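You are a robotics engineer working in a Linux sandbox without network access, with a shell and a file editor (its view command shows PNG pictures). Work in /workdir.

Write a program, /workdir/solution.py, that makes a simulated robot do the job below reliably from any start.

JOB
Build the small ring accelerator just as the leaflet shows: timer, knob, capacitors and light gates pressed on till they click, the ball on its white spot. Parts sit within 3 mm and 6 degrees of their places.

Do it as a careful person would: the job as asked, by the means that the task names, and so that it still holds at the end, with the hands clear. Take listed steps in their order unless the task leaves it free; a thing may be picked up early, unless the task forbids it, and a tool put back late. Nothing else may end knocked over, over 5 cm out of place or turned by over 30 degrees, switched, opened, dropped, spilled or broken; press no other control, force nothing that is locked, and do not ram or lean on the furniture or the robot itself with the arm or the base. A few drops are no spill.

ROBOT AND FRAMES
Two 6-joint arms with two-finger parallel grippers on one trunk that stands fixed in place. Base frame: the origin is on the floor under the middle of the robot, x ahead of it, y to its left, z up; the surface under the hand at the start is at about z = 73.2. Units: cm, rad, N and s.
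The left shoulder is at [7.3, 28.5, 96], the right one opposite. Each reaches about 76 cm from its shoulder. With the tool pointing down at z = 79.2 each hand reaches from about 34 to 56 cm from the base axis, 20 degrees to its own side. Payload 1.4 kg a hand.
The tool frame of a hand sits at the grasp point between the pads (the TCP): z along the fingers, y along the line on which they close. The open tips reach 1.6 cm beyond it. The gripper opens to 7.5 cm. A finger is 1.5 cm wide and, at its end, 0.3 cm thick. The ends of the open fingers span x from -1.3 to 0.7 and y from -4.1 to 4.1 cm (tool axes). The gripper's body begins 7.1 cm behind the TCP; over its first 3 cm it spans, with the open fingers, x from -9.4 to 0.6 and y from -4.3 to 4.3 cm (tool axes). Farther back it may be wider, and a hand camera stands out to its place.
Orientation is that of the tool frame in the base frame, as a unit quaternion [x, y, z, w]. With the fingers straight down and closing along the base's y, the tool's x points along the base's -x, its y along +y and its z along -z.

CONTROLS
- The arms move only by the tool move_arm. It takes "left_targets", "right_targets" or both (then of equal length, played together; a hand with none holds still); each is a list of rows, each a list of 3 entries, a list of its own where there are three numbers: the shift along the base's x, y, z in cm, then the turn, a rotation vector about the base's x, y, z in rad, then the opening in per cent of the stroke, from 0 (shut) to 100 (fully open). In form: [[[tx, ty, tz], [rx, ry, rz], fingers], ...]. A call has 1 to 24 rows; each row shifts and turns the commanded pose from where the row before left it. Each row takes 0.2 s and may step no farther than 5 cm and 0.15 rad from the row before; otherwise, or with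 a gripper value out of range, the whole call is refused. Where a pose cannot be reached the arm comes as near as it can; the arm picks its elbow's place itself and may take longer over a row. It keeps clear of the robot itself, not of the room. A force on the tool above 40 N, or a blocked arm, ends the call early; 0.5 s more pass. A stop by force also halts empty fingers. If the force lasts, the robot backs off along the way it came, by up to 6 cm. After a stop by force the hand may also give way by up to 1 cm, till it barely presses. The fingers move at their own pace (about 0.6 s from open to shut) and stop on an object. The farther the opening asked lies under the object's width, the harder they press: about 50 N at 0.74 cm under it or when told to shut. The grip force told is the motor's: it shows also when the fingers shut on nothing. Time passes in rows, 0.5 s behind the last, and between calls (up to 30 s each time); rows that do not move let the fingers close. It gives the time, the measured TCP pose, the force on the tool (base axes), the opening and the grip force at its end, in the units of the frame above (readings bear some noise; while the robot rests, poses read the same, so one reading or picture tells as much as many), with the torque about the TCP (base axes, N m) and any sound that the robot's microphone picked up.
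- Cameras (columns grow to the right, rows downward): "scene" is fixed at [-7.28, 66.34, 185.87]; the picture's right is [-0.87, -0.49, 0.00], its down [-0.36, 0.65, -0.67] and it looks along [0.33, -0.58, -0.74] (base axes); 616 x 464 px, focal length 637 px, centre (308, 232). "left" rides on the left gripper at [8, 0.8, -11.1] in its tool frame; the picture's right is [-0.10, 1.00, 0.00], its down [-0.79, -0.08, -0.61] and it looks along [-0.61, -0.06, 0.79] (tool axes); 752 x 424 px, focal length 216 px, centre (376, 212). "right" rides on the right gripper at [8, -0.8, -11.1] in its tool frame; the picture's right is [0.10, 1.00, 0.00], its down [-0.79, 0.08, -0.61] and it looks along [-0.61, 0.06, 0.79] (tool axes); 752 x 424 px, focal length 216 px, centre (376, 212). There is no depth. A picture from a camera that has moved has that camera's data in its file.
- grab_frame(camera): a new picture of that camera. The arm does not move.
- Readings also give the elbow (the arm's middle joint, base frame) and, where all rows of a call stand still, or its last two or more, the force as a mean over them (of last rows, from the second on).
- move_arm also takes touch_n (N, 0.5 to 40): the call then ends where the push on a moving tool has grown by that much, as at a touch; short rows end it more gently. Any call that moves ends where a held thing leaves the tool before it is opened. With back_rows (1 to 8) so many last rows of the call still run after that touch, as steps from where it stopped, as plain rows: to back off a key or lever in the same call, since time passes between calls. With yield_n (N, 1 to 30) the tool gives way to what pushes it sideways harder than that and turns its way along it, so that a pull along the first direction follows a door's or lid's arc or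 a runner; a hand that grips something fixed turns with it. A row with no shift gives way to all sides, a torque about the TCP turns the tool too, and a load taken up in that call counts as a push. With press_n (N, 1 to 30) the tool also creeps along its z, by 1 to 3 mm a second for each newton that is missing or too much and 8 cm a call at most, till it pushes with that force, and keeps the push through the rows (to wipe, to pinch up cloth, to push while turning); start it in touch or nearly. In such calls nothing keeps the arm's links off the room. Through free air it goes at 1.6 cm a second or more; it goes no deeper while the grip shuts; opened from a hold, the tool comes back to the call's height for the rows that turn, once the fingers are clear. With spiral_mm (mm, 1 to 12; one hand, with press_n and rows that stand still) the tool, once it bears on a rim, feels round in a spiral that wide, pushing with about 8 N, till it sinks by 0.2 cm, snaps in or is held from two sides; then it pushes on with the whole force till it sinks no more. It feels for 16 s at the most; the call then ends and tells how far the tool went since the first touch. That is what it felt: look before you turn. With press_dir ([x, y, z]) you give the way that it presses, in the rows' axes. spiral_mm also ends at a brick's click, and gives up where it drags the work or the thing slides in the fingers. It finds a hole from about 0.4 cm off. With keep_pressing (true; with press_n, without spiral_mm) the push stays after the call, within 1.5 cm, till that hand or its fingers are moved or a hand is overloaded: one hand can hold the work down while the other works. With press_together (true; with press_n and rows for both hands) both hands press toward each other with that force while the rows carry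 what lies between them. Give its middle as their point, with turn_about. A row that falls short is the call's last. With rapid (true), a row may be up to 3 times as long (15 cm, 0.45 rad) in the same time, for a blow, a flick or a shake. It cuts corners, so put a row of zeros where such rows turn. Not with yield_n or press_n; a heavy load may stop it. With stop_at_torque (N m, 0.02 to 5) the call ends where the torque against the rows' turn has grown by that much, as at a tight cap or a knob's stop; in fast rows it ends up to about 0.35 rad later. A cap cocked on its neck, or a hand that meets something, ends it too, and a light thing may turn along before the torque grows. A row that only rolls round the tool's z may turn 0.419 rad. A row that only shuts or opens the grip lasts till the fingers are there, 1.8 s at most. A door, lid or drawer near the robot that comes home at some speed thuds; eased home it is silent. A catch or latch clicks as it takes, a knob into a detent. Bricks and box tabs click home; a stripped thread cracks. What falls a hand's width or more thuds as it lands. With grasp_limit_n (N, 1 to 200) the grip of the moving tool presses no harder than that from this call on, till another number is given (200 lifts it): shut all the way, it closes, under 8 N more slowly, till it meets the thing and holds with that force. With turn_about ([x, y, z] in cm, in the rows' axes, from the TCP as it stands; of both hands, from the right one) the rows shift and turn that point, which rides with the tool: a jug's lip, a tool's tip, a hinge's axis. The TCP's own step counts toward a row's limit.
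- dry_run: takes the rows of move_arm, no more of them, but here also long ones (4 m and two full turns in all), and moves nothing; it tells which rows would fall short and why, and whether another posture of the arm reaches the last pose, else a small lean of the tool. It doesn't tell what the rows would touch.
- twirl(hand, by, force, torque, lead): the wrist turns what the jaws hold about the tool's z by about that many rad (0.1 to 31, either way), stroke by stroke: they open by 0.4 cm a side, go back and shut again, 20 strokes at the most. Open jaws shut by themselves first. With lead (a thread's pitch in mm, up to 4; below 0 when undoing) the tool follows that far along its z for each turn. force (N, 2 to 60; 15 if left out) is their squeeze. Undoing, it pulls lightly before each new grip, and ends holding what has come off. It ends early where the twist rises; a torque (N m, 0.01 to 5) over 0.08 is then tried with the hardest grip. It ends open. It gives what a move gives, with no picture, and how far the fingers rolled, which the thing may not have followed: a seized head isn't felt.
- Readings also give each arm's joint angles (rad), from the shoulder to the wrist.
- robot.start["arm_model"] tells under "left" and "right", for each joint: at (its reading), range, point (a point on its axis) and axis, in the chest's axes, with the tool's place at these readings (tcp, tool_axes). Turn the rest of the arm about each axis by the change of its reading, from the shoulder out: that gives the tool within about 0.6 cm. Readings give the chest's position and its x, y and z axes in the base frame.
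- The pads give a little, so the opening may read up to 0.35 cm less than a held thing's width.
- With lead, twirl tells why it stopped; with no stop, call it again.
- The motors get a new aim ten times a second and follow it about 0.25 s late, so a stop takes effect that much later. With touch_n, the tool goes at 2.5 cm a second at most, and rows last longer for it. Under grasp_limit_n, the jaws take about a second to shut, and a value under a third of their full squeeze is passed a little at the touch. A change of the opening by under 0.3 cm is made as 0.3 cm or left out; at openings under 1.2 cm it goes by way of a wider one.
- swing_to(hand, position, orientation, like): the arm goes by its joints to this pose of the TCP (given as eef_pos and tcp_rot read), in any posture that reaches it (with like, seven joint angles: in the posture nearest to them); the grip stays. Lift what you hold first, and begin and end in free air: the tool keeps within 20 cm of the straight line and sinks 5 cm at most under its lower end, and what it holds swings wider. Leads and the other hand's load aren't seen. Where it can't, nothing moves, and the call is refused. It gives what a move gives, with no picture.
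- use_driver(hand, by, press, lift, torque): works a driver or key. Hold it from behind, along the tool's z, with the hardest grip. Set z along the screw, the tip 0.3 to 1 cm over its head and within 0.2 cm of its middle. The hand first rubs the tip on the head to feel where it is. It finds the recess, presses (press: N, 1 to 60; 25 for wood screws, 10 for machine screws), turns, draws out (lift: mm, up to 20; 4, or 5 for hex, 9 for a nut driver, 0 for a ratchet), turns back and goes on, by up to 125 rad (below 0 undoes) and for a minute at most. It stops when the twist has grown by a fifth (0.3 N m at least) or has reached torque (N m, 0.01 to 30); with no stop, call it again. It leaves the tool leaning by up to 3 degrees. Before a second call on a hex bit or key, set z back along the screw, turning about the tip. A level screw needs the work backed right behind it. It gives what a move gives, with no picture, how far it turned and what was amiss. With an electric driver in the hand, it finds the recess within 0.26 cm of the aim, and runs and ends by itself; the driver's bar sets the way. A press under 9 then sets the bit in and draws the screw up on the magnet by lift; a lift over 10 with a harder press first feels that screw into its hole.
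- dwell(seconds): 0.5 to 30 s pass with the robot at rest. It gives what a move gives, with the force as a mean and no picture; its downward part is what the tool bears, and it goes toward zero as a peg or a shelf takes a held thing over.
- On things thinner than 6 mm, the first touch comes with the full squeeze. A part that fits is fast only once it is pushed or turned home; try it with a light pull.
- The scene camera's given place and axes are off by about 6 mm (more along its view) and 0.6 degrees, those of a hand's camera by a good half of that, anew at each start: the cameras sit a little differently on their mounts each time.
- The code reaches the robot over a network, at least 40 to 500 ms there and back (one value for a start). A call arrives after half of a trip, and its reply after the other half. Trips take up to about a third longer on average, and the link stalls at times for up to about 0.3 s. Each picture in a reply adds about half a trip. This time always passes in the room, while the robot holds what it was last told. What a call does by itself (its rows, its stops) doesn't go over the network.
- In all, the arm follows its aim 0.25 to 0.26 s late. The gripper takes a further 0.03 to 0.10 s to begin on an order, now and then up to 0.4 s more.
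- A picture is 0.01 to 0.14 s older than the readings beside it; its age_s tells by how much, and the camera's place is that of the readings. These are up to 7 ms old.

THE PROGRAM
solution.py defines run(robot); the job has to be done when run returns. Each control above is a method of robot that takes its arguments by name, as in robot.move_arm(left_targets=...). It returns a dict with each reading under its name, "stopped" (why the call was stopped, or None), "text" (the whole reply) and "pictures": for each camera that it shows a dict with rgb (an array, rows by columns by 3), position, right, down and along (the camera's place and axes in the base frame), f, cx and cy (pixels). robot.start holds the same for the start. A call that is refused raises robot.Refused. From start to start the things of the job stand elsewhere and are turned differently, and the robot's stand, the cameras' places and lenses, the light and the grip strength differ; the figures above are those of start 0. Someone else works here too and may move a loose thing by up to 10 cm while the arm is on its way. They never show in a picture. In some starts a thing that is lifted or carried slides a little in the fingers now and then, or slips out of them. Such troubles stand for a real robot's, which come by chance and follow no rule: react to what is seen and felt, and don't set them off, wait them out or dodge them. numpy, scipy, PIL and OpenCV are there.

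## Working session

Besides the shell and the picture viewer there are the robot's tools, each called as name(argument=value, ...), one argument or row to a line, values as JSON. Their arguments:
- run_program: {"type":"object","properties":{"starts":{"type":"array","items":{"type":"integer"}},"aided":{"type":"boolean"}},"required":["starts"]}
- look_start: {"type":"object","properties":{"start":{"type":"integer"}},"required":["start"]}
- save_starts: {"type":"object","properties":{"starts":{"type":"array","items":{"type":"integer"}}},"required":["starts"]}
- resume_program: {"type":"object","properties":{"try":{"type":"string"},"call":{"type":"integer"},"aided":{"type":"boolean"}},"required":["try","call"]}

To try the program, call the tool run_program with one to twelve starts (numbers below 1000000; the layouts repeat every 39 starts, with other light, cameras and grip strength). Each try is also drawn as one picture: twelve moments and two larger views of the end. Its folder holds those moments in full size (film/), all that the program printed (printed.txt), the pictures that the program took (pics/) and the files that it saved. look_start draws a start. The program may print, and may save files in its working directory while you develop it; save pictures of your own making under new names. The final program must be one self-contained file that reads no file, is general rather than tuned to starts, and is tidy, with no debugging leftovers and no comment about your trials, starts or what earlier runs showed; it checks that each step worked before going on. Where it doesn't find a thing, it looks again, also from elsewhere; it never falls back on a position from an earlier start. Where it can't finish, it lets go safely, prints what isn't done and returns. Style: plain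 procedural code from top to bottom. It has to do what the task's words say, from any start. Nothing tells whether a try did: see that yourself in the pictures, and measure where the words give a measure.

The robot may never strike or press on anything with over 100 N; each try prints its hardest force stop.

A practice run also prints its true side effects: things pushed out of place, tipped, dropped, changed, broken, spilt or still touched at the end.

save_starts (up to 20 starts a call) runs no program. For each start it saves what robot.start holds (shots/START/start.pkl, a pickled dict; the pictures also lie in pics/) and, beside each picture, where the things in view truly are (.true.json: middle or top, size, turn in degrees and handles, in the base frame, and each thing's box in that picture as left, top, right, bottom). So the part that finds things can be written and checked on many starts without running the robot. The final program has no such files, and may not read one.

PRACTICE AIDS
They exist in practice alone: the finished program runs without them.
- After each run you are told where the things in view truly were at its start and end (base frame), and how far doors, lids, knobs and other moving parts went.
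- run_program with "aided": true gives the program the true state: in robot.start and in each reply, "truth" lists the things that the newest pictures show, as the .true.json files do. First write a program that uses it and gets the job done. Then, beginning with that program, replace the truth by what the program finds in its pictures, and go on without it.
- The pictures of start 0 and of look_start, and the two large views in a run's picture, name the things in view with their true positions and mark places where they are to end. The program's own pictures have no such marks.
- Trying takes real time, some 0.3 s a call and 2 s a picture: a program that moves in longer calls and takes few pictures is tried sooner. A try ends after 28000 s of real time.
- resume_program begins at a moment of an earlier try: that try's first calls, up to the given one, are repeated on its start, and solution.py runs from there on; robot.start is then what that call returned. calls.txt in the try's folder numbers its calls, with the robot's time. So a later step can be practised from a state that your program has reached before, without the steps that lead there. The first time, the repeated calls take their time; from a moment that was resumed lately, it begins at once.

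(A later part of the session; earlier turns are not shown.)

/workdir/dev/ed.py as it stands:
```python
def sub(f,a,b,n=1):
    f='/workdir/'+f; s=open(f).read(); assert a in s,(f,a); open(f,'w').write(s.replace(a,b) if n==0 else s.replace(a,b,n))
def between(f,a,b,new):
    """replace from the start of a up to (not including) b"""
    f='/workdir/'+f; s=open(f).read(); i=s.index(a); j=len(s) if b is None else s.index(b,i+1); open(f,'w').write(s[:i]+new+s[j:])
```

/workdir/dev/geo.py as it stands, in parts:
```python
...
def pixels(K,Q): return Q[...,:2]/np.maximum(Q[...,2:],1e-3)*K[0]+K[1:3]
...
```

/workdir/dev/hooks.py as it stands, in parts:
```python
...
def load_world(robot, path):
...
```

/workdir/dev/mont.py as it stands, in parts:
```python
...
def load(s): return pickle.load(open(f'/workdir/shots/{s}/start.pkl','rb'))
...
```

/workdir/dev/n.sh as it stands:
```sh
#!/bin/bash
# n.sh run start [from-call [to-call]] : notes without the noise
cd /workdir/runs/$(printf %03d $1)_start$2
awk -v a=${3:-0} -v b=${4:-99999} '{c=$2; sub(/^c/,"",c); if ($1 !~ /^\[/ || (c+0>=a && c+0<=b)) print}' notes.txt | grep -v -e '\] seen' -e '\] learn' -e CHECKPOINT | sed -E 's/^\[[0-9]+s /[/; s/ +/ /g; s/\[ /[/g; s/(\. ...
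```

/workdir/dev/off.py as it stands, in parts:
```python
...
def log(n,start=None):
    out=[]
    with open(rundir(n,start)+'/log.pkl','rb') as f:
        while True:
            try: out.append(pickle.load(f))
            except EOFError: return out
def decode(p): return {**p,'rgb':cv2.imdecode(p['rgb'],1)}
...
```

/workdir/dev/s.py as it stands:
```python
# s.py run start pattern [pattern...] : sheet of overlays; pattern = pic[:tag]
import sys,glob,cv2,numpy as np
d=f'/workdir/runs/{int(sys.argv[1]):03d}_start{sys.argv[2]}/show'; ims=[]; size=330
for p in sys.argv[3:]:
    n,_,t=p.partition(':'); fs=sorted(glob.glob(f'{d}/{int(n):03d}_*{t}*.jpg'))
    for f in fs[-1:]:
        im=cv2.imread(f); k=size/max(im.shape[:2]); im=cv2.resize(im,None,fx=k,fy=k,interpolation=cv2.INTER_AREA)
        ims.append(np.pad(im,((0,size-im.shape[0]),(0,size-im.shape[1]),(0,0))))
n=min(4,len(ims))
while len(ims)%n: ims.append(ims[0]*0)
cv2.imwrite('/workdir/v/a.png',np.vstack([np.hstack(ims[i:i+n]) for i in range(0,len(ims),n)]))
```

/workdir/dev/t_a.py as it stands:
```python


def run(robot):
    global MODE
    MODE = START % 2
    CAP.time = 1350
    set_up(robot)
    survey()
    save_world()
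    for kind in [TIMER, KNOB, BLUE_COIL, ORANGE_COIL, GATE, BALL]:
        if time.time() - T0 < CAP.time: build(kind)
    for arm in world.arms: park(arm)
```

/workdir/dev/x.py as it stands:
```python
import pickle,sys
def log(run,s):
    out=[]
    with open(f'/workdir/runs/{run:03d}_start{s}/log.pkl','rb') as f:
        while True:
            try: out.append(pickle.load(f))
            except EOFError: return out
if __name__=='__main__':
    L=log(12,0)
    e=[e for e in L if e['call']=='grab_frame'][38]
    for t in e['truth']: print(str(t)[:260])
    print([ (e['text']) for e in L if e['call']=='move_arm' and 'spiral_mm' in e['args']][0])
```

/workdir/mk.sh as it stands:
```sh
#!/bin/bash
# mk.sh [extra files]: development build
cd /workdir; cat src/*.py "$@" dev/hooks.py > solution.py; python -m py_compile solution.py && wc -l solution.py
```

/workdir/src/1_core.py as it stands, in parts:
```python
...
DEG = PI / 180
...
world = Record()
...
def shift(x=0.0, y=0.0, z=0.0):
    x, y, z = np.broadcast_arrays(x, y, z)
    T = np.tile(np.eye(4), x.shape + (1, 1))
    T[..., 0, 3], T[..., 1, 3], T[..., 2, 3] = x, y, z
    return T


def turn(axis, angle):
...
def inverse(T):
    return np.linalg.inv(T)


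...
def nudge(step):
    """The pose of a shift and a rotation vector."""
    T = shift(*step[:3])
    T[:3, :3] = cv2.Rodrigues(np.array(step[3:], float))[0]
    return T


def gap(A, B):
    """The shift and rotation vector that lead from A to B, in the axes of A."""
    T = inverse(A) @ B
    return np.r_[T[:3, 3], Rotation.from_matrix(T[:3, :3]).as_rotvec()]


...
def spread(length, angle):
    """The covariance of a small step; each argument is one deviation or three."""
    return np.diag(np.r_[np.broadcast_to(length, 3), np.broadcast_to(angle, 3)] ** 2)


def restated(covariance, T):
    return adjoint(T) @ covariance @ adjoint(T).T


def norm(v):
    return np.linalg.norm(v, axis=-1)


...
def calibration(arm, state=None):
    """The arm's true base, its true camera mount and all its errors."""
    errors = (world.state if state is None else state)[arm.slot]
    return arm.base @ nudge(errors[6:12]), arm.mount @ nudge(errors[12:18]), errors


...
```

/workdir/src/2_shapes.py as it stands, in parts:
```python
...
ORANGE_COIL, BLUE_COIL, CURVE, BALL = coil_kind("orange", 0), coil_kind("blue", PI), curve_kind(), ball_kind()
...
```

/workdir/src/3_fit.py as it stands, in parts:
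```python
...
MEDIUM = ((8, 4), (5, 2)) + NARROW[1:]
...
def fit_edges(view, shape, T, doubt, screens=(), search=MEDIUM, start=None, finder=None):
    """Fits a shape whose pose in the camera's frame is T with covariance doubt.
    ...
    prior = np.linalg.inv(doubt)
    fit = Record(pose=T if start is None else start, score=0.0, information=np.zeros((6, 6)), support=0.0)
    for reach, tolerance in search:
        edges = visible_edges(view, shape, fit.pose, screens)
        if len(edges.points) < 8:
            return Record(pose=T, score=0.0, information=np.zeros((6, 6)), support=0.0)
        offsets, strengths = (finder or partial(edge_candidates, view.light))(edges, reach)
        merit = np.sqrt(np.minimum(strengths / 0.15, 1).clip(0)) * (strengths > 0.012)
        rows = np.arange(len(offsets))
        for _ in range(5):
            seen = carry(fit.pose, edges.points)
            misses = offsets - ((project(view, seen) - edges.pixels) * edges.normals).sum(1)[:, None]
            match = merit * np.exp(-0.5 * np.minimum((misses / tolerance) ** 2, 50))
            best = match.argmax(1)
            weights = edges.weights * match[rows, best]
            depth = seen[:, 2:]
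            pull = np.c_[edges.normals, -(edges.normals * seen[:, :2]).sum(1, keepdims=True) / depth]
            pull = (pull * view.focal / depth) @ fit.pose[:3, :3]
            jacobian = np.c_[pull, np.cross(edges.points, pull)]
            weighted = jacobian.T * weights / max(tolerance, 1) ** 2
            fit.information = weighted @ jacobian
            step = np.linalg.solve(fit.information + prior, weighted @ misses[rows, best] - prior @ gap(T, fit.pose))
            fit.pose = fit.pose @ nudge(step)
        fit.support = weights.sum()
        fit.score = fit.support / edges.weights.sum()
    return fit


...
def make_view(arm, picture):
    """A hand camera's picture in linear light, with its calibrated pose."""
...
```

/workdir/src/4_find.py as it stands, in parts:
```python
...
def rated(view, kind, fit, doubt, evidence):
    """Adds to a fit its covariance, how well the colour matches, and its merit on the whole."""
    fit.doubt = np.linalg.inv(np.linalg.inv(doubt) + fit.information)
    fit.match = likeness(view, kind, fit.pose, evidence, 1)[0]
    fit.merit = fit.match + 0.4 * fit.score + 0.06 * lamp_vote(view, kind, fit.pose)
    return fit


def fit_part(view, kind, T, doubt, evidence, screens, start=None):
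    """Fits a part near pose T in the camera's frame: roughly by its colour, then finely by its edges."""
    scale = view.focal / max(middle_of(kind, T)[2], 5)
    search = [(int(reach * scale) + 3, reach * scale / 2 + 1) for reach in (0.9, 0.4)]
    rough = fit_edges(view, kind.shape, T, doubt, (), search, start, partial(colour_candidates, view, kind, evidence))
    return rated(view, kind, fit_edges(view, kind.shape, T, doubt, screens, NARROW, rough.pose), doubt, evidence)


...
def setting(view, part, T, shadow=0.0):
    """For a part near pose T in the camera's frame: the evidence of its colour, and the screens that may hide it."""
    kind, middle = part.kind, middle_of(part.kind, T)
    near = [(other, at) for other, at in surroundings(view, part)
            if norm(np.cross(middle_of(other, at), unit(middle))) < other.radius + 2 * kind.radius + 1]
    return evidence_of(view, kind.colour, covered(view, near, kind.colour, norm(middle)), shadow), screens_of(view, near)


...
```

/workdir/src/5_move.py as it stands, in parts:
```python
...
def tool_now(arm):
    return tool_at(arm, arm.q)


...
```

View /workdir/v/a.png

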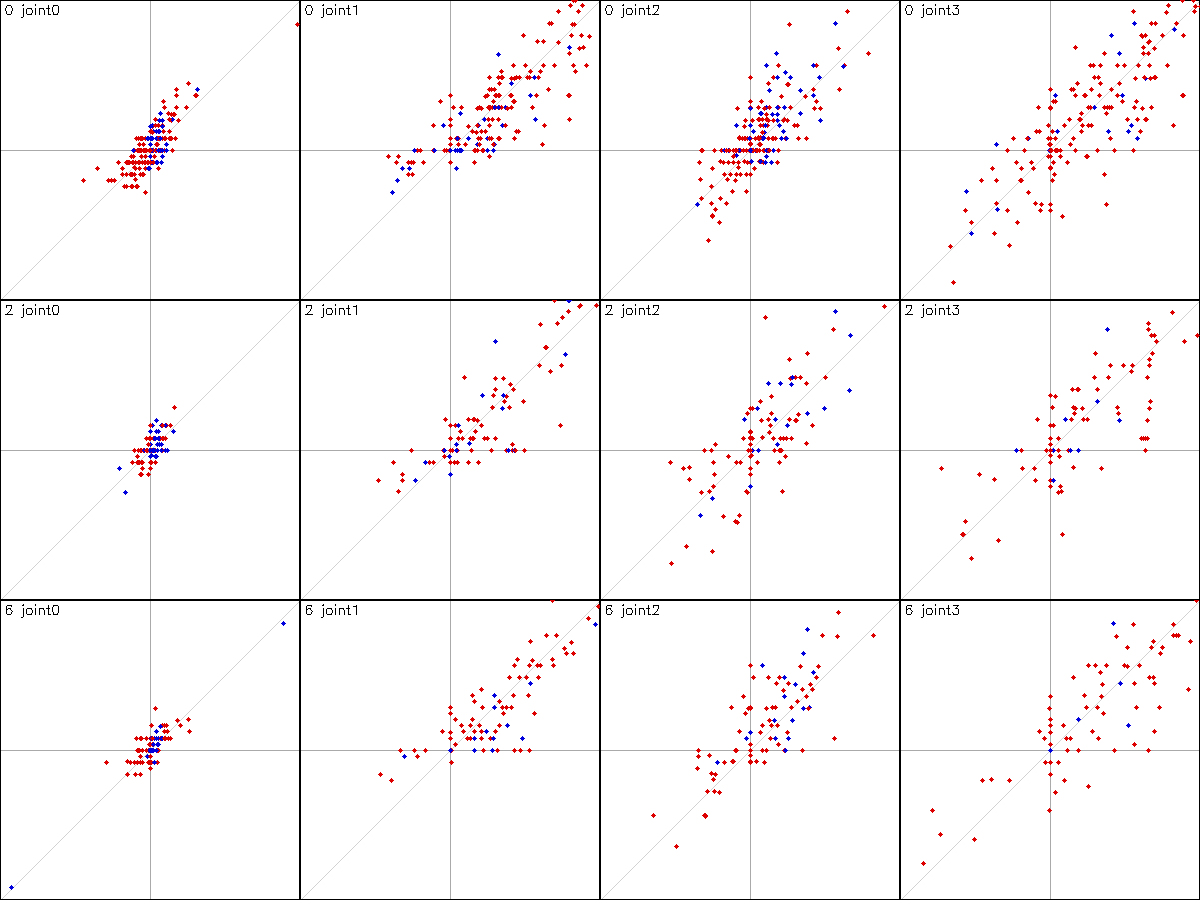

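```bash
cd /workdir; cat > dev/e1.py <<'E'
from ed import *
sub('src/3_fit.py','''        rows = np.arange(len(offsets))
''','''        rows = np.arange(len(offsets))
        # Blur makes things look a little larger or smaller, which must not be taken for their distance.
        swell = ((edges.pixels - edges.pixels.mean(0)) * edges.normals).sum(1) / norm(edges.pixels.std(0))
''')
sub('src/3_fit.py','''            weighted = jacobian.T * weights / max(tolerance, 1) ** 2
''','''            trust = weights / max(tolerance, 1) ** 2
            weighted = (jacobian.T - np.outer(jacobian.T @ (trust * swell), swell) / (trust @ swell ** 2 + 1 / 0.5 ** 2)) * trust
''')
E
cd dev; python e1.py; cd ..; ./mk.sh dev/t_a.py; cat > dev/x6.py <<'E'
from off import *
# collects in-hand pictures before any contact
out=[]
for run,ss in ((12,(0,1,2,3,4,6,7)),(11,None),(10,None)):
    for s in ss or [d.split('start')[-1] for d in glob.glob(f'/workdir/runs/{run:03d}_start*')]:
        L=log(run,s); n=0; first=None; cnt=0
        for e in L:
            if e['call']!='grab_frame' : continue
            n+=1
            if 'world' not in e: break
            held=[a for a in e['world']['arms'] if a['load'] is not None]
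            if not held: first=None; continue
            if first is None: first=held[0]['usual_hold'],held[0]['hold_doubt']; cnt=0
            cnt+=1
            if cnt<=2: out.append((run,s,n,e,first))
pickle.dump(out,open('/tmp/hand.pkl','wb')); print(len(out)); import collections
print(collections.Counter([e['world']['parts'][[a for a in e['world']['arms'] if a['load'] is not None][0]['load']]['kind'] for _,_,_,e,_ in out]))
E
cd dev; python x6.py
```

```text
2246 solution.py
120
Counter({'light gate': 48, 'knob': 15, 'blue coil': 15, 'timer': 14, 'orange coil': 14, 'ball': 14})
```

```bash
cd /workdir/dev; cat > x7.py <<'E'
from off import *
import collections
S.note=lambda *a:None
D=pickle.load(open('/tmp/hand.pkl','rb'))
def hyp(v,arm,H,doubt):
    back,pads=inverse(calibration(arm)[1]),shift(z=1); kind=arm.load.kind
    downs=np.c_[[-arm.origin[2,:3],-(tool_now(arm)@H)[2,:3]],np.zeros((2,3))]; sl=downs.T@downs
    tight=doubt+0.06**2*sl
    wide=doubt+0.4**2*sl+restated(spread((0.15,0.05,0.15),np.array([2,10,2])*DEG),inverse(H)@pads)
    T=back@H; ev,sc=setting(v,arm.load,T,0.5)
    kept=rated(v,kind,fit_edges(v,kind.shape,T,tight,sc,MEDIUM[1:]),tight,ev)
    starts=[back@pads@turn('y',a*DEG)@inverse(pads)@H@nudge(d*downs.mean(0)) for a in (0,-12,12) for d in (0,0.3,0.6)]
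    fits=[rated(v,kind,fit_edges(v,kind.shape,T,wide,sc,MEDIUM[1:],st),wide,ev) for st in starts]
    fits+=[fit_part(v,kind,T,wide,ev,sc,st) for st in starts[::3]]
    for f in fits: g=gap(T,f.pose); f.far=g@np.linalg.inv(wide)@g
    return kept,fits,kept.support/max(kept.score,1e-3)
res=[]; rng=np.random.default_rng(0)
for run,s,n,e,(H,doubt) in D:
    S.load_world(None,e['world']); arm=[a for a in world.arms if a.load is not None][0]; v=make_view(arm,decode(e['pictures'][arm.name])); kind=arm.load.kind
    mount=calibration(arm)[1]; foot=shift(*(kind.middle*[1,1,0]))
    for case,(d,a) in enumerate(((0,0),(0.2,0),(0.5,0),(0.3,rng.choice([-8,8])))):
        if kind is BALL: a=0
        H1=shift(z=1)@turn('y',a*DEG)@shift(z=-1)@H@shift(*arm.origin[2,:3]*d)
        arm.in_hand=H1
        kept,fits,tot=hyp(v,arm,H1,doubt)
        def err(f):
            M=mount@f.pose; g=(M@foot)[:3,3]-(H@foot)[:3,3]
            return np.r_[g*10,0 if kind is BALL else np.degrees(np.arccos(min(1,M[:3,2]@H[:3,2])))]
        res.append((kind.name,case,(s,n),[(f.match,f.support/tot if tot else 0,f.score,getattr(f,'far',0),err(f)) for f in [kept]+fits]))
pickle.dump(res,open('/tmp/res.pkl','wb'))
E
time python x7.py; cat > x8.py <<'E'
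import pickle,numpy as np,collections
np.set_printoptions(precision=1,suppress=True,linewidth=200)
R=pickle.load(open('/tmp/res.pkl','rb'))
def run(wm,ws,wf,margin,verbose=False):
    T=collections.defaultdict(list)
    for k,c,id,F in R:
        m=[wm*f[0]+ws*f[1]-wf*f[3] for f in F]; m[0]+=margin; i=int(np.argmax(m)); e=F[i][4]
        T[k.split()[-1],c].append((i>0,np.hypot(e[0],e[1]),abs(e[2]),e[3]))
        if verbose and c==0 and i: print('false',k,id,e,round(m[i]-m[0],2))
    print(wm,ws,wf,margin)
    for k in ('timer','coil','gate','knob','ball'):
        print('  ',k.ljust(6),' | '.join('%3d%% xy %.1f/%.1f tilt %.0f/%.0f'%(100*np.mean([t[0] for t in T[k,c]]),*np.percentile([t[1] for t in T[k,c]],[50,90]),*np.percentile([t[3] for t in T[k,c]],[50,90])) for c in range(4)))
run(0,0,0,9); run(0.5,1,0.005,0.15,True); run(1,1,0.01,0.2,True)
E
python x8.py
```

```text
0 0 0 9
   timer    0% xy 0.3/0.6 tilt 1/2 |   0% xy 0.6/0.9 tilt 1/3 |   0% xy 0.8/1.6 tilt 3/6 |   0% xy 1.3/2.6 tilt 5/10
   coil     0% xy 0.4/1.0 tilt 0/1 |   0% xy 0.7/1.7 tilt 0/3 |   0% xy 2.2/2.6 tilt 3/4 |   0% xy 1.5/3.0 tilt 5/7
   gate     0% xy 0.4/0.9 tilt 1/3 |   0% xy 0.6/1.1 tilt 1/3 |   0% xy 1.9/3.6 tilt 1/3 |   0% xy 1.8/3.2 tilt 8/10
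   knob     0% xy 0.4/0.9 tilt 1/2 |   0% xy 0.3/0.8 tilt 1/3 |   0% xy 0.4/0.8 tilt 1/2 |   0% xy 0.9/1.8 tilt 8/9
   ball     0% xy 0.2/0.5 tilt 0/0 |   0% xy 0.3/1.5 tilt 0/0 |   0% xy 0.3/4.0 tilt 0/0 |   0% xy 0.6/1.9 tilt 0/0
false light gate (0, 79) [-0.5 -0.  -0.   3.5] 0.06
false light gate (0, 95) [0.3 0.1 1.4 8.6] 0.01
false knob (2, 33) [-2.4 -0.   0.6 17.1] 0.05
false light gate (2, 68) [ 3.2  0.2 -1.3  6.2] 0.08
false light gate (2, 71) [ 0.7 -0.1  4.   0.8] 0.29
false light gate (2, 72) [ 1.2 -0.4  4.2  1.7] 0.27
false ball (2, 90) [ 1.2 -0.7  2.   0. ] 0.1
false light gate (3, 58) [ 1.  -0.4 -1.3  8. ] 0.04
false knob (6, 31) [-1.6  0.2 -2.  18.8] 0.08
false knob (6, 32) [-2.6  0.2  0.4 18.8] 0.07
false light gate (7, 53) [-1.3 -0.4 -0.1  2.1] 0.3
false light gate (7, 54) [ 3.6 -0.5  3.8 11.9] 0.18
0.5 1 0.005 0.15
   timer    0% xy 0.3/0.6 tilt 1/2 |  14% xy 0.6/0.7 tilt 1/2 |  57% xy 0.6/1.4 tilt 2/5 |  57% xy 0.5/1.3 tilt 2/5
   coil     0% xy 0.4/1.0 tilt 0/1 |  17% xy 0.7/1.0 tilt 0/1 |  93% xy 0.5/1.4 tilt 0/3 |  93% xy 0.5/1.4 tilt 0/4
   gate    16% xy 0.5/1.3 tilt 1/4 |  22% xy 0.6/1.3 tilt 1/3 |  75% xy 1.0/2.4 tilt 2/5 |  56% xy 1.0/3.5 tilt 3/8
   knob    20% xy 0.4/2.1 tilt 1/18 |  33% xy 0.3/1.1 tilt 1/9 |  46% xy 0.4/1.1 tilt 1/12 |  40% xy 0.8/1.7 tilt 8/15
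   ball     7% xy 0.3/0.6 tilt 0/0 |  14% xy 0.3/1.1 tilt 0/0 |  64% xy 0.4/1.0 tilt 0/0 |  42% xy 0.5/1.4 tilt 0/0
false light gate (0, 79) [-0.5 -0.  -0.   3.5] 0.0
false light gate (2, 68) [ 1.4  0.  -0.4  5. ] 0.02
false light gate (2, 71) [ 0.7 -0.1  4.   0.8] 0.31
false light gate (2, 72) [ 1.2 -0.4  4.2  1.7] 0.26
false ball (2, 90) [ 1.2 -0.7  2.   0. ] 0.04
false knob (6, 31) [-1.6  0.2 -2.  18.8] 0.04
false knob (6, 32) [-2.6  0.2  0.4 18.8] 0.04
false light gate (7, 53) [-1.3 -0.4 -0.1  2.1] 0.25
false light gate (7, 54) [-0.9 -0.4 -0.3  1.8] 0.13
1 1 0.01 0.2
   timer    0% xy 0.3/0.6 tilt 1/2 |  14% xy 0.6/0.7 tilt 1/2 |  28% xy 0.5/1.5 tilt 2/6 |  35% xy 0.9/1.6 tilt 4/7
   coil     0% xy 0.4/1.0 tilt 0/1 |   0% xy 0.7/1.7 tilt 0/3 |  75% xy 0.5/1.9 tilt 0/3 |  68% xy 0.7/1.5 tilt 0/4
   gate    12% xy 0.5/1.2 tilt 1/3 |  16% xy 0.6/1.3 tilt 1/3 |  72% xy 1.0/2.4 tilt 2/5 |  50% xy 1.0/3.5 tilt 4/9
   knob    13% xy 0.4/1.4 tilt 1/12 |  26% xy 0.3/1.1 tilt 1/9 |  46% xy 0.4/1.1 tilt 1/12 |  40% xy 0.8/1.7 tilt 8/15
   ball     7% xy 0.3/0.6 tilt 0/0 |  14% xy 0.3/1.1 tilt 0/0 |  71% xy 0.4/1.0 tilt 0/0 |  35% xy 0.5/1.1 tilt 0/0
real	1m53.735s
user	1m51.653s
sys	0m1.340s
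```

```bash
cd /workdir/dev; sed -i 's/tight=doubt+0.06\*\*2\*sl/tight=doubt+0.1**2*sl/; s/np.array(\[2,10,2\])/np.array([1.5,6,1.5])/; s/for a in (0,-12,12) for d in (0,0.3,0.6)/for a in (0,-9,9) for d in (0,0.3,0.6)/; s/spread((0.15,0.05,0.15)/spread((0.1,0.04,0.1)/' x7.py; python x7.py; sed -i 's/^run(0,0,0,9).*/run(0,0,0,9); run(0.5,1,0.02,0.12,True); run(1,1,0.02,0.15,True)/' x8.py; python x8.py
```

```text
0 0 0 9
   timer    0% xy 0.3/0.6 tilt 1/2 |   0% xy 0.5/0.8 tilt 1/3 |   0% xy 0.7/1.3 tilt 2/5 |   0% xy 1.2/2.6 tilt 5/10
   coil     0% xy 0.3/0.9 tilt 0/1 |   0% xy 0.5/1.7 tilt 0/4 |   0% xy 2.1/2.5 tilt 3/4 |   0% xy 1.7/3.0 tilt 5/8
   gate     0% xy 0.4/0.9 tilt 1/3 |   0% xy 0.5/1.0 tilt 1/3 |   0% xy 1.8/3.5 tilt 1/3 |   0% xy 1.7/3.0 tilt 7/9
   knob     0% xy 0.4/0.7 tilt 1/2 |   0% xy 0.3/0.8 tilt 1/3 |   0% xy 0.4/0.7 tilt 1/2 |   0% xy 1.0/1.8 tilt 8/9
   ball     0% xy 0.2/0.5 tilt 0/0 |   0% xy 0.2/1.5 tilt 0/0 |   0% xy 0.4/4.1 tilt 0/0 |   0% xy 0.3/1.8 tilt 0/0
false light gate (0, 79) [-0.4 -0.  -0.   3.5] 0.09
false light gate (1, 57) [ 0.  -0.2 -2.   3.5] 0.07
false light gate (2, 68) [1.1 0.  0.  4.6] 0.1
false light gate (2, 71) [ 0.5 -0.   4.4  0.7] 0.31
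false light gate (2, 72) [ 0.8 -0.3  4.8  1.6] 0.23
false ball (2, 90) [ 1.1 -0.7  2.1  0. ] 0.13
false light gate (3, 58) [ 1.  -0.4 -1.3  7.9] 0.04
false light gate (7, 53) [-1.4 -0.4  0.1  1.9] 0.27
false light gate (7, 54) [-0.8 -0.4 -0.4  1.7] 0.21
0.5 1 0.02 0.12
   timer    0% xy 0.3/0.6 tilt 1/2 |  14% xy 0.5/0.6 tilt 1/2 |  50% xy 0.5/1.0 tilt 2/4 |  42% xy 0.5/1.2 tilt 3/5
   coil     0% xy 0.3/0.9 tilt 0/1 |  17% xy 0.4/0.9 tilt 0/1 |  96% xy 0.5/0.9 tilt 0/2 |  86% xy 0.6/1.5 tilt 0/4
   gate    16% xy 0.4/1.1 tilt 1/3 |  18% xy 0.5/1.2 tilt 1/3 |  68% xy 0.8/1.9 tilt 2/4 |  47% xy 1.0/3.2 tilt 4/9
   knob     0% xy 0.4/0.7 tilt 1/2 |  26% xy 0.3/1.0 tilt 1/4 |  40% xy 0.4/1.0 tilt 1/2 |  26% xy 0.8/1.6 tilt 8/10
   ball     7% xy 0.3/0.6 tilt 0/0 |  14% xy 0.2/1.0 tilt 0/0 |  71% xy 0.4/1.0 tilt 0/0 |  21% xy 0.3/1.0 tilt 0/0
false light gate (0, 79) [-0.4 -0.  -0.   3.5] 0.05
false light gate (1, 57) [ 0.  -0.2 -2.   3.5] 0.03
false light gate (2, 68) [1.1 0.  0.  4.6] 0.07
false light gate (2, 71) [ 0.5 -0.   4.4  0.7] 0.35
false light gate (2, 72) [ 0.8 -0.3  4.8  1.6] 0.25
false ball (2, 90) [ 1.1 -0.7  2.1  0. ] 0.09
false light gate (3, 58) [ 1.  -0.4 -1.3  7.9] 0.01
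false light gate (7, 53) [-1.4 -0.4  0.1  1.9] 0.24
false light gate (7, 54) [-0.8 -0.4 -0.4  1.7] 0.18
1 1 0.02 0.15
   timer    0% xy 0.3/0.6 tilt 1/2 |  14% xy 0.5/0.6 tilt 1/2 |  35% xy 0.5/1.0 tilt 2/4 |  35% xy 0.5/1.2 tilt 3/5
   coil     0% xy 0.3/0.9 tilt 0/1 |   6% xy 0.4/1.4 tilt 0/3 |  86% xy 0.4/1.4 tilt 0/3 |  75% xy 0.7/1.5 tilt 0/4
   gate    16% xy 0.4/1.1 tilt 1/3 |  18% xy 0.5/1.2 tilt 1/3 |  70% xy 0.9/1.9 tilt 2/4 |  43% xy 1.1/3.6 tilt 4/10
   knob     0% xy 0.4/0.7 tilt 1/2 |  20% xy 0.3/1.0 tilt 1/3 |  40% xy 0.4/1.0 tilt 1/2 |  13% xy 0.8/1.6 tilt 7/8
   ball     7% xy 0.3/0.6 tilt 0/0 |  14% xy 0.2/1.0 tilt 0/0 |  71% xy 0.4/1.0 tilt 0/0 |  21% xy 0.3/1.0 tilt 0/0
```

```bash
cd /workdir; python dev/s.py 12 7 45:hover 46:grasp 47:hover 48:grasp 49:hand 50:hover 51:hover 52:grasp 53:hand 54:hand 55:hover; dev/n.sh 12 7 171 252 | grep -E 'MOVE|TROUBLE|shut|set down|found|gate True' | cut -c1-140; cd dev; python - <<'E'
from x import *
L=log(12,7); G=[e for e in L if e['call']=='grab_frame']
for n in (45,47,49,50,53,55): print(n,[(t['centre'],t['yaw'],t['tilt']) for t in G[n-1]['truth'] if 'gate' in t['name']])
E
```

```text
[c171 p44] MOVE light gate right [53.6 -58.7 73.7] 3.4 1.0 to [29.7 -56.7 73.2] False 5.3 [0.5 -0.5 -0.6]
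[c173 p45] recheck light gate True 0.8 0.6 [-0.1 -1.6 0.6 -0.2 -0.2 0.0]
[c178 p46] shut 3.2 59.0 [-1.6 0.4 -1.0 0.0 0.1 0.4]
[c180 p46] TROUBLE the arm has not arrived: stopped in row 2 (right hand): the held thing left the tool; the commanded pose is now the measu
[c185 p46] MOVE light gate right [62.1 -59.1 73.8] 2.7 1.0 to [34.1 -56.4 74.9 ] False 10.3 [0.6 -0.3 -0.6]
[c187 p47] recheck light gate True 0.8 0.7 [1.5 1.0 -0.5 -0.2 -0.0 1.5 ]
[c193 p48] shut 2.7 59.0 [0.1 -0.2 -0.4 -0.2 0.5 -0.4]
[c205 p49] set down [0.1 0.9 -2.2 0.1 -0.6 -0.3]
[c209 p49] MOVE light gate right [33.2 -55.0 74.9] 3.4 1.0 to [48.8 -27.9 76.7] True 0.8 [-0. 0. -1.]
[c211 p50] recheck light gate True 0.8 0.6 [11.9 -14.9 17.4 -63.0 109.6 125.5 ]
[c211 p50] found light gate [29.1 -56.7 74.9] 0.8
[c211 p50] MOVE light gate right [33.6 -54.9 74.9] 1.3 1.0 to [35.7 -51.5 73.2] False 5.5 [0.3 -0.6 -0.6]
[c213 p51] recheck light gate True 0.6 0.7 [-1.1 1.9 0.3 -0.0 -0.1 -0.1 ]
[c218 p52] shut 1.3 59.5 [-1.6 -0.3 -1.1 -0.0 -0.4 0.0]
[c225 p53] set down [-0.2 1.1 -15.3 -1.1 1.3 0.1]
[c225 p53] TROUBLE something lies under the part
[c238 p54] set down [-6.6 -8.1 1.2 -2.2 2.0 -0.2]
[c247 p55] recheck light gate True 0.7 0.4 [5.7 7.0 0.1 -0.1 -0.5 -3.0]
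[c247 p55] TROUBLE no grasp suits the part
[c252 p55] MOVE ball right [38.0 -61.6 73.8] 1.4 1.0 to [32.8 -26.7 77.4] True 1.5 [-0. -0. -1.]
45 [([53.7, -58.9, 73.9], -49.0, 90), ([61.9, -59.4, 73.8], -30.0, 90)]
47 [([29.0, -56.6, 74.6], -150.0, 0), ([61.9, -59.4, 73.8], -30.0, 90)]
49 [([29.0, -56.6, 74.6], -150.0, 0), ([33.2, -55.0, 77.2], 29.0, 90)]
50 [([29.0, -56.6, 74.6], -150.0, 0), ([33.6, -55.1, 74.9], 29.0, 90)]
53 [([29.0, -56.6, 74.6], -150.0, 0), ([35.6, -51.3, 77.0], -60.0, 1)]
55 [([29.0, -56.7, 74.6], -150.0, 0), ([33.1, 0.0, 74.9], 151.0, 90)]
```

View /workdir/v/a.png

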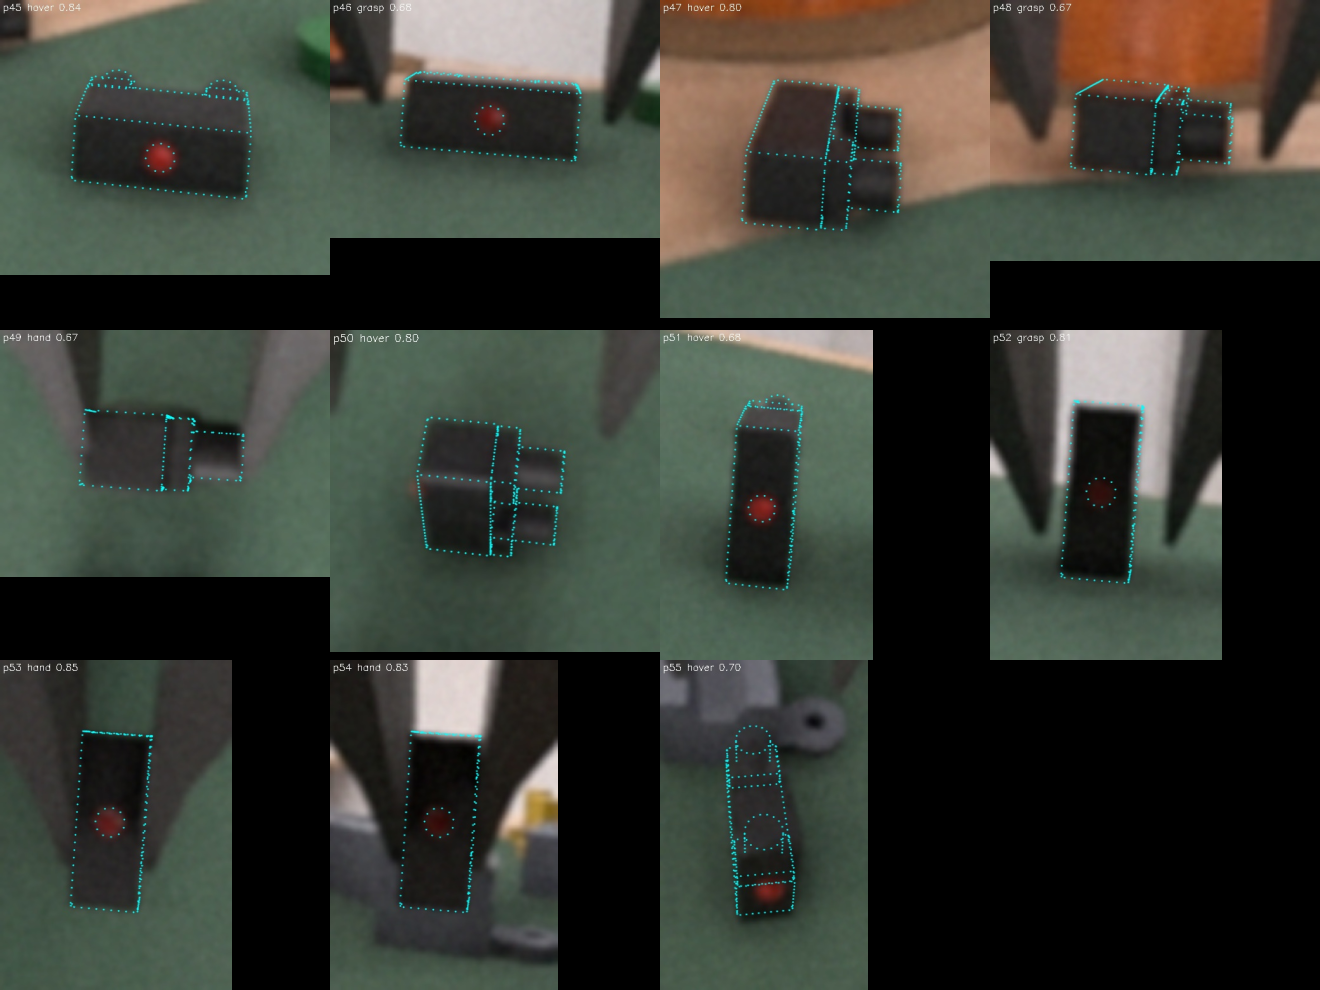

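```bash
cd /workdir && wc -l src/* dev/hooks.py && cat mk.sh && cat dev/t_a.py && cat src/1_core.py
```

```text
   208 src/1_core.py
   345 src/2_shapes.py
   334 src/3_fit.py
   343 src/4_find.py
   372 src/5_move.py
   156 src/6_plan.py
   392 src/7_act.py
    84 dev/hooks.py
  2234 total
#!/bin/bash
# mk.sh [extra files]: development build
cd /workdir; cat src/*.py "$@" dev/hooks.py > solution.py; python -m py_compile solution.py && wc -l solution.py


def run(robot):
    global MODE
    MODE = START % 2
    CAP.time = 1350
    set_up(robot)
    survey()
    save_world()
    for kind in [TIMER, KNOB, BLUE_COIL, ORANGE_COIL, GATE, BALL]:
        if time.time() - T0 < CAP.time: build(kind)
    for arm in world.arms: park(arm)
"""Builds the small ring accelerator from its kit.

The hand cameras find the board and the parts by their colours and edges. Pictures of the
board also calibrate each arm. A planner picks grasps, with stops on the mat where a part
has to be turned over or handed to the other arm. Lengths are in cm, angles in rad.
"""
import itertools
from functools import partial
from types import SimpleNamespace as Record

import cv2
import numpy as np
from scipy.spatial import ConvexHull
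from scipy.spatial.transform import Rotation

PI = np.pi
DEG = PI / 180
MAT_TOP = 73.2
MAT_THICKNESS = 0.2
BOARD_TOP = MAT_TOP + 1.0
STROKE = 7.5

world = Record()


class Trouble(Exception):
    """A step has not worked and has to be taken up afresh."""


# ---------------------------------------------------------------- poses (4 x 4 matrices)

def shift(x=0.0, y=0.0, z=0.0):
    x, y, z = np.broadcast_arrays(x, y, z)
    T = np.tile(np.eye(4), x.shape + (1, 1))
    T[..., 0, 3], T[..., 1, 3], T[..., 2, 3] = x, y, z
    return T


def turn(axis, angle):
    i, j = {"x": (1, 2), "y": (2, 0), "z": (0, 1)}[axis]
    T = np.tile(np.eye(4), np.shape(angle) + (1, 1))
    T[..., i, i] = T[..., j, j] = np.cos(angle)
    T[..., j, i] = np.sin(angle)
    T[..., i, j] = -np.sin(angle)
    return T


def pose(position, axes):
    T = np.eye(4)
    u, _, v = np.linalg.svd(np.asarray(axes, float))
    T[:3, :3], T[:3, 3] = u @ v, position
    return T


def inverse(T):
    return np.linalg.inv(T)


def carry(T, points):
    """The points, moved by one pose or by each of several."""
    return np.asarray(points, float) @ np.swapaxes(T[..., :3, :3], -1, -2) + T[..., None, :3, 3]


def nudge(step):
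    """The pose of a shift and a rotation vector."""
    T = shift(*step[:3])
    T[:3, :3] = cv2.Rodrigues(np.array(step[3:], float))[0]
    return T


def gap(A, B):
    """The shift and rotation vector that lead from A to B, in the axes of A."""
    T = inverse(A) @ B
    return np.r_[T[:3, 3], Rotation.from_matrix(T[:3, :3]).as_rotvec()]


def stride(A, B):
    """The shift and rotation vector that lead from A to B, in the outer axes."""
    return (gap(A, B).reshape(2, 3) @ A[:3, :3].T).ravel()


def moved(T, step):
    """The pose after a shift and a turn about its own origin, in the outer axes."""
    return shift(*(T[:3, 3] + step[:3])) @ nudge(np.r_[0, 0, 0, step[3:]]) @ shift(*-T[:3, 3]) @ T


def adjoint(T):
    """Takes a small step from the inner axes of T to the outer ones."""
    R = T[:3, :3]
    return np.block([[R, np.cross(T[:3, 3], R.T).T], [np.zeros((3, 3)), R]])


def spread(length, angle):
    """The covariance of a small step; each argument is one deviation or three."""
    return np.diag(np.r_[np.broadcast_to(length, 3), np.broadcast_to(angle, 3)] ** 2)


def restated(covariance, T):
    return adjoint(T) @ covariance @ adjoint(T).T


def norm(v):
    return np.linalg.norm(v, axis=-1)


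def unit(v):
    return v / np.maximum(norm(v), 1e-9)[..., None]


# ---------------------------------------------------------------- the arms' kinematics

JOINT_RANGE = np.array([[-2.57, 3.0], [-1.52, 2.04], [0.05, 3.04], [-1.525, 1.525], [0.045, 3.09], [-2.05, 2.05]])
# With its elbow any straighter than this, the arm shakes.
LEAST_ELBOW = 0.5
UPPER_ARM, FOREARM, WRIST_LINK, WRIST_TO_TCP = 26.4, (-6.0, 0, 24.5), 7.4, (4.4, 0, 16.63)
# An arm's errors: six joint offsets, its base's pose, its camera's pose, and the sag of three joints.
ERROR_SPREAD = np.r_[np.array([0.8, 0.8, 0.8, 2.8, 2, 2.5]) * DEG, 1.1, 0.5, 0.6, np.array([0.25, 0.7, 0.05]) * DEG,
                     [0.4] * 3, [0.4 * DEG] * 3, np.array([0.3, 0.8, 1.5]) * DEG]
USUAL_SAG = np.array([0.45, 0.6, 2.0]) * DEG


def link_frames(arm, q):
    """The frames of elbow, wrist pitch, wrist yaw and tool on the arm's own base."""
    q = np.moveaxis(q, -1, 0)
    elbow = turn("z", arm.side * q[0]) @ shift(x=2) @ turn("y", q[1]) @ shift(z=UPPER_ARM)
    pitch = elbow @ turn("y", q[2]) @ shift(*FOREARM)
    yaw = pitch @ turn("y", q[3]) @ shift(z=WRIST_LINK)
    tool = yaw @ turn("x", arm.side * (q[4] - PI / 2)) @ turn("z", arm.side * q[5]) @ shift(*WRIST_TO_TCP)
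    return elbow, pitch, yaw, tool


def solve_joints(arm, T, least_bend=0.0):
    """The joint angles for tool poses on the arm's own base; beyond its reach, the arm points toward them."""
    R = T[..., :3, :3]
    x, y, z = np.moveaxis(T[..., :3, 3] - R @ WRIST_TO_TCP, -1, 0)
    heading = np.arctan2(y, x)
    c, s = np.cos(heading), np.sin(heading)
    pitch = np.arctan2(c * R[..., 0, 2] + s * R[..., 1, 2], R[..., 2, 2]) % (2 * PI)
    across = [c * R[..., 1, k] - s * R[..., 0, k] for k in range(3)]
    out = np.hypot(x, y) - 2 - WRIST_LINK * np.sin(pitch)
    up = z - WRIST_LINK * np.cos(pitch)
    fore = norm(FOREARM)
    cosine = (out ** 2 + up ** 2 - UPPER_ARM ** 2 - fore ** 2) / (2 * UPPER_ARM * fore)
    bend = np.arccos(np.clip(cosine, -1, np.cos(least_bend)))
    shoulder = np.arctan2(out, up) - np.arctan2(fore * np.sin(bend), UPPER_ARM + fore * np.cos(bend))
    elbow = bend - np.arctan2(FOREARM[0], FOREARM[2])
    return np.stack([arm.side * heading, shoulder, elbow, pitch - shoulder - elbow,
                     PI / 2 - arm.side * np.arcsin(np.clip(across[2], -1, 1)),
                     arm.side * np.arctan2(across[0], across[1])], -1)


def calibration(arm, state=None):
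    """The arm's true base, its true camera mount and all its errors."""
    errors = (world.state if state is None else state)[arm.slot]
    return arm.base @ nudge(errors[6:12]), arm.mount @ nudge(errors[12:18]), errors


def joint_errors(errors, q):
    """How far the joints truly stand from their readings: offsets, and sag under the arm's weight."""
    leans = np.sin(np.cumsum(q[..., 1:4], -1) - [0, 0.24, 0]) * [0.87, 0.55, 0.19]
    result = np.zeros(np.shape(q)) + errors[:6]
    result[..., 1:4] += np.cumsum(leans[..., ::-1], -1)[..., ::-1] * (USUAL_SAG + errors[18:])
    return result


def true_frames(arm, q, state=None):
    base, _, errors = calibration(arm, state)
    return [base @ frame for frame in link_frames(arm, q + joint_errors(errors, q))]


def tool_at(arm, q, state=None):
    """Where the tool truly is at these joint readings."""
    return true_frames(arm, q, state)[3]


def camera_at(arm, q, state=None):
    return tool_at(arm, q, state) @ calibration(arm, state)[1]


def joints_for(arm, T, least_bend=0.0):
    """The joint readings at which the tool truly has these poses."""
    base, _, errors = calibration(arm)
    q = solve_joints(arm, inverse(base) @ T, least_bend)
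    return q - joint_errors(errors, q - joint_errors(errors, q))


def nearest_joints(arm, T):
    """The joint readings for these poses, or for the nearest ones that the arm can take."""
    return joints_for(arm, T, 0.24).clip(*JOINT_RANGE.T)


def slack(q):
    """How far the joints stay from their limits; below zero where they cannot be had."""
    return np.minimum(np.minimum(q - JOINT_RANGE[:, 0], JOINT_RANGE[:, 1] - q).min(-1), q[..., 2] - LEAST_ELBOW)


# The landmarks lie level; the filter's state holds their x, y and yaw behind the errors of both arms.
BOARD = Record(slot=np.arange(42, 45), top=BOARD_TOP)
MAT = Record(slot=np.arange(45, 48), top=MAT_TOP)


def landmark_pose(landmark, state=None):
    x, y, yaw = (world.state if state is None else state)[landmark.slot]
    return shift(x, y, landmark.top) @ turn("z", yaw)


def board_pose():
    return landmark_pose(BOARD)
```

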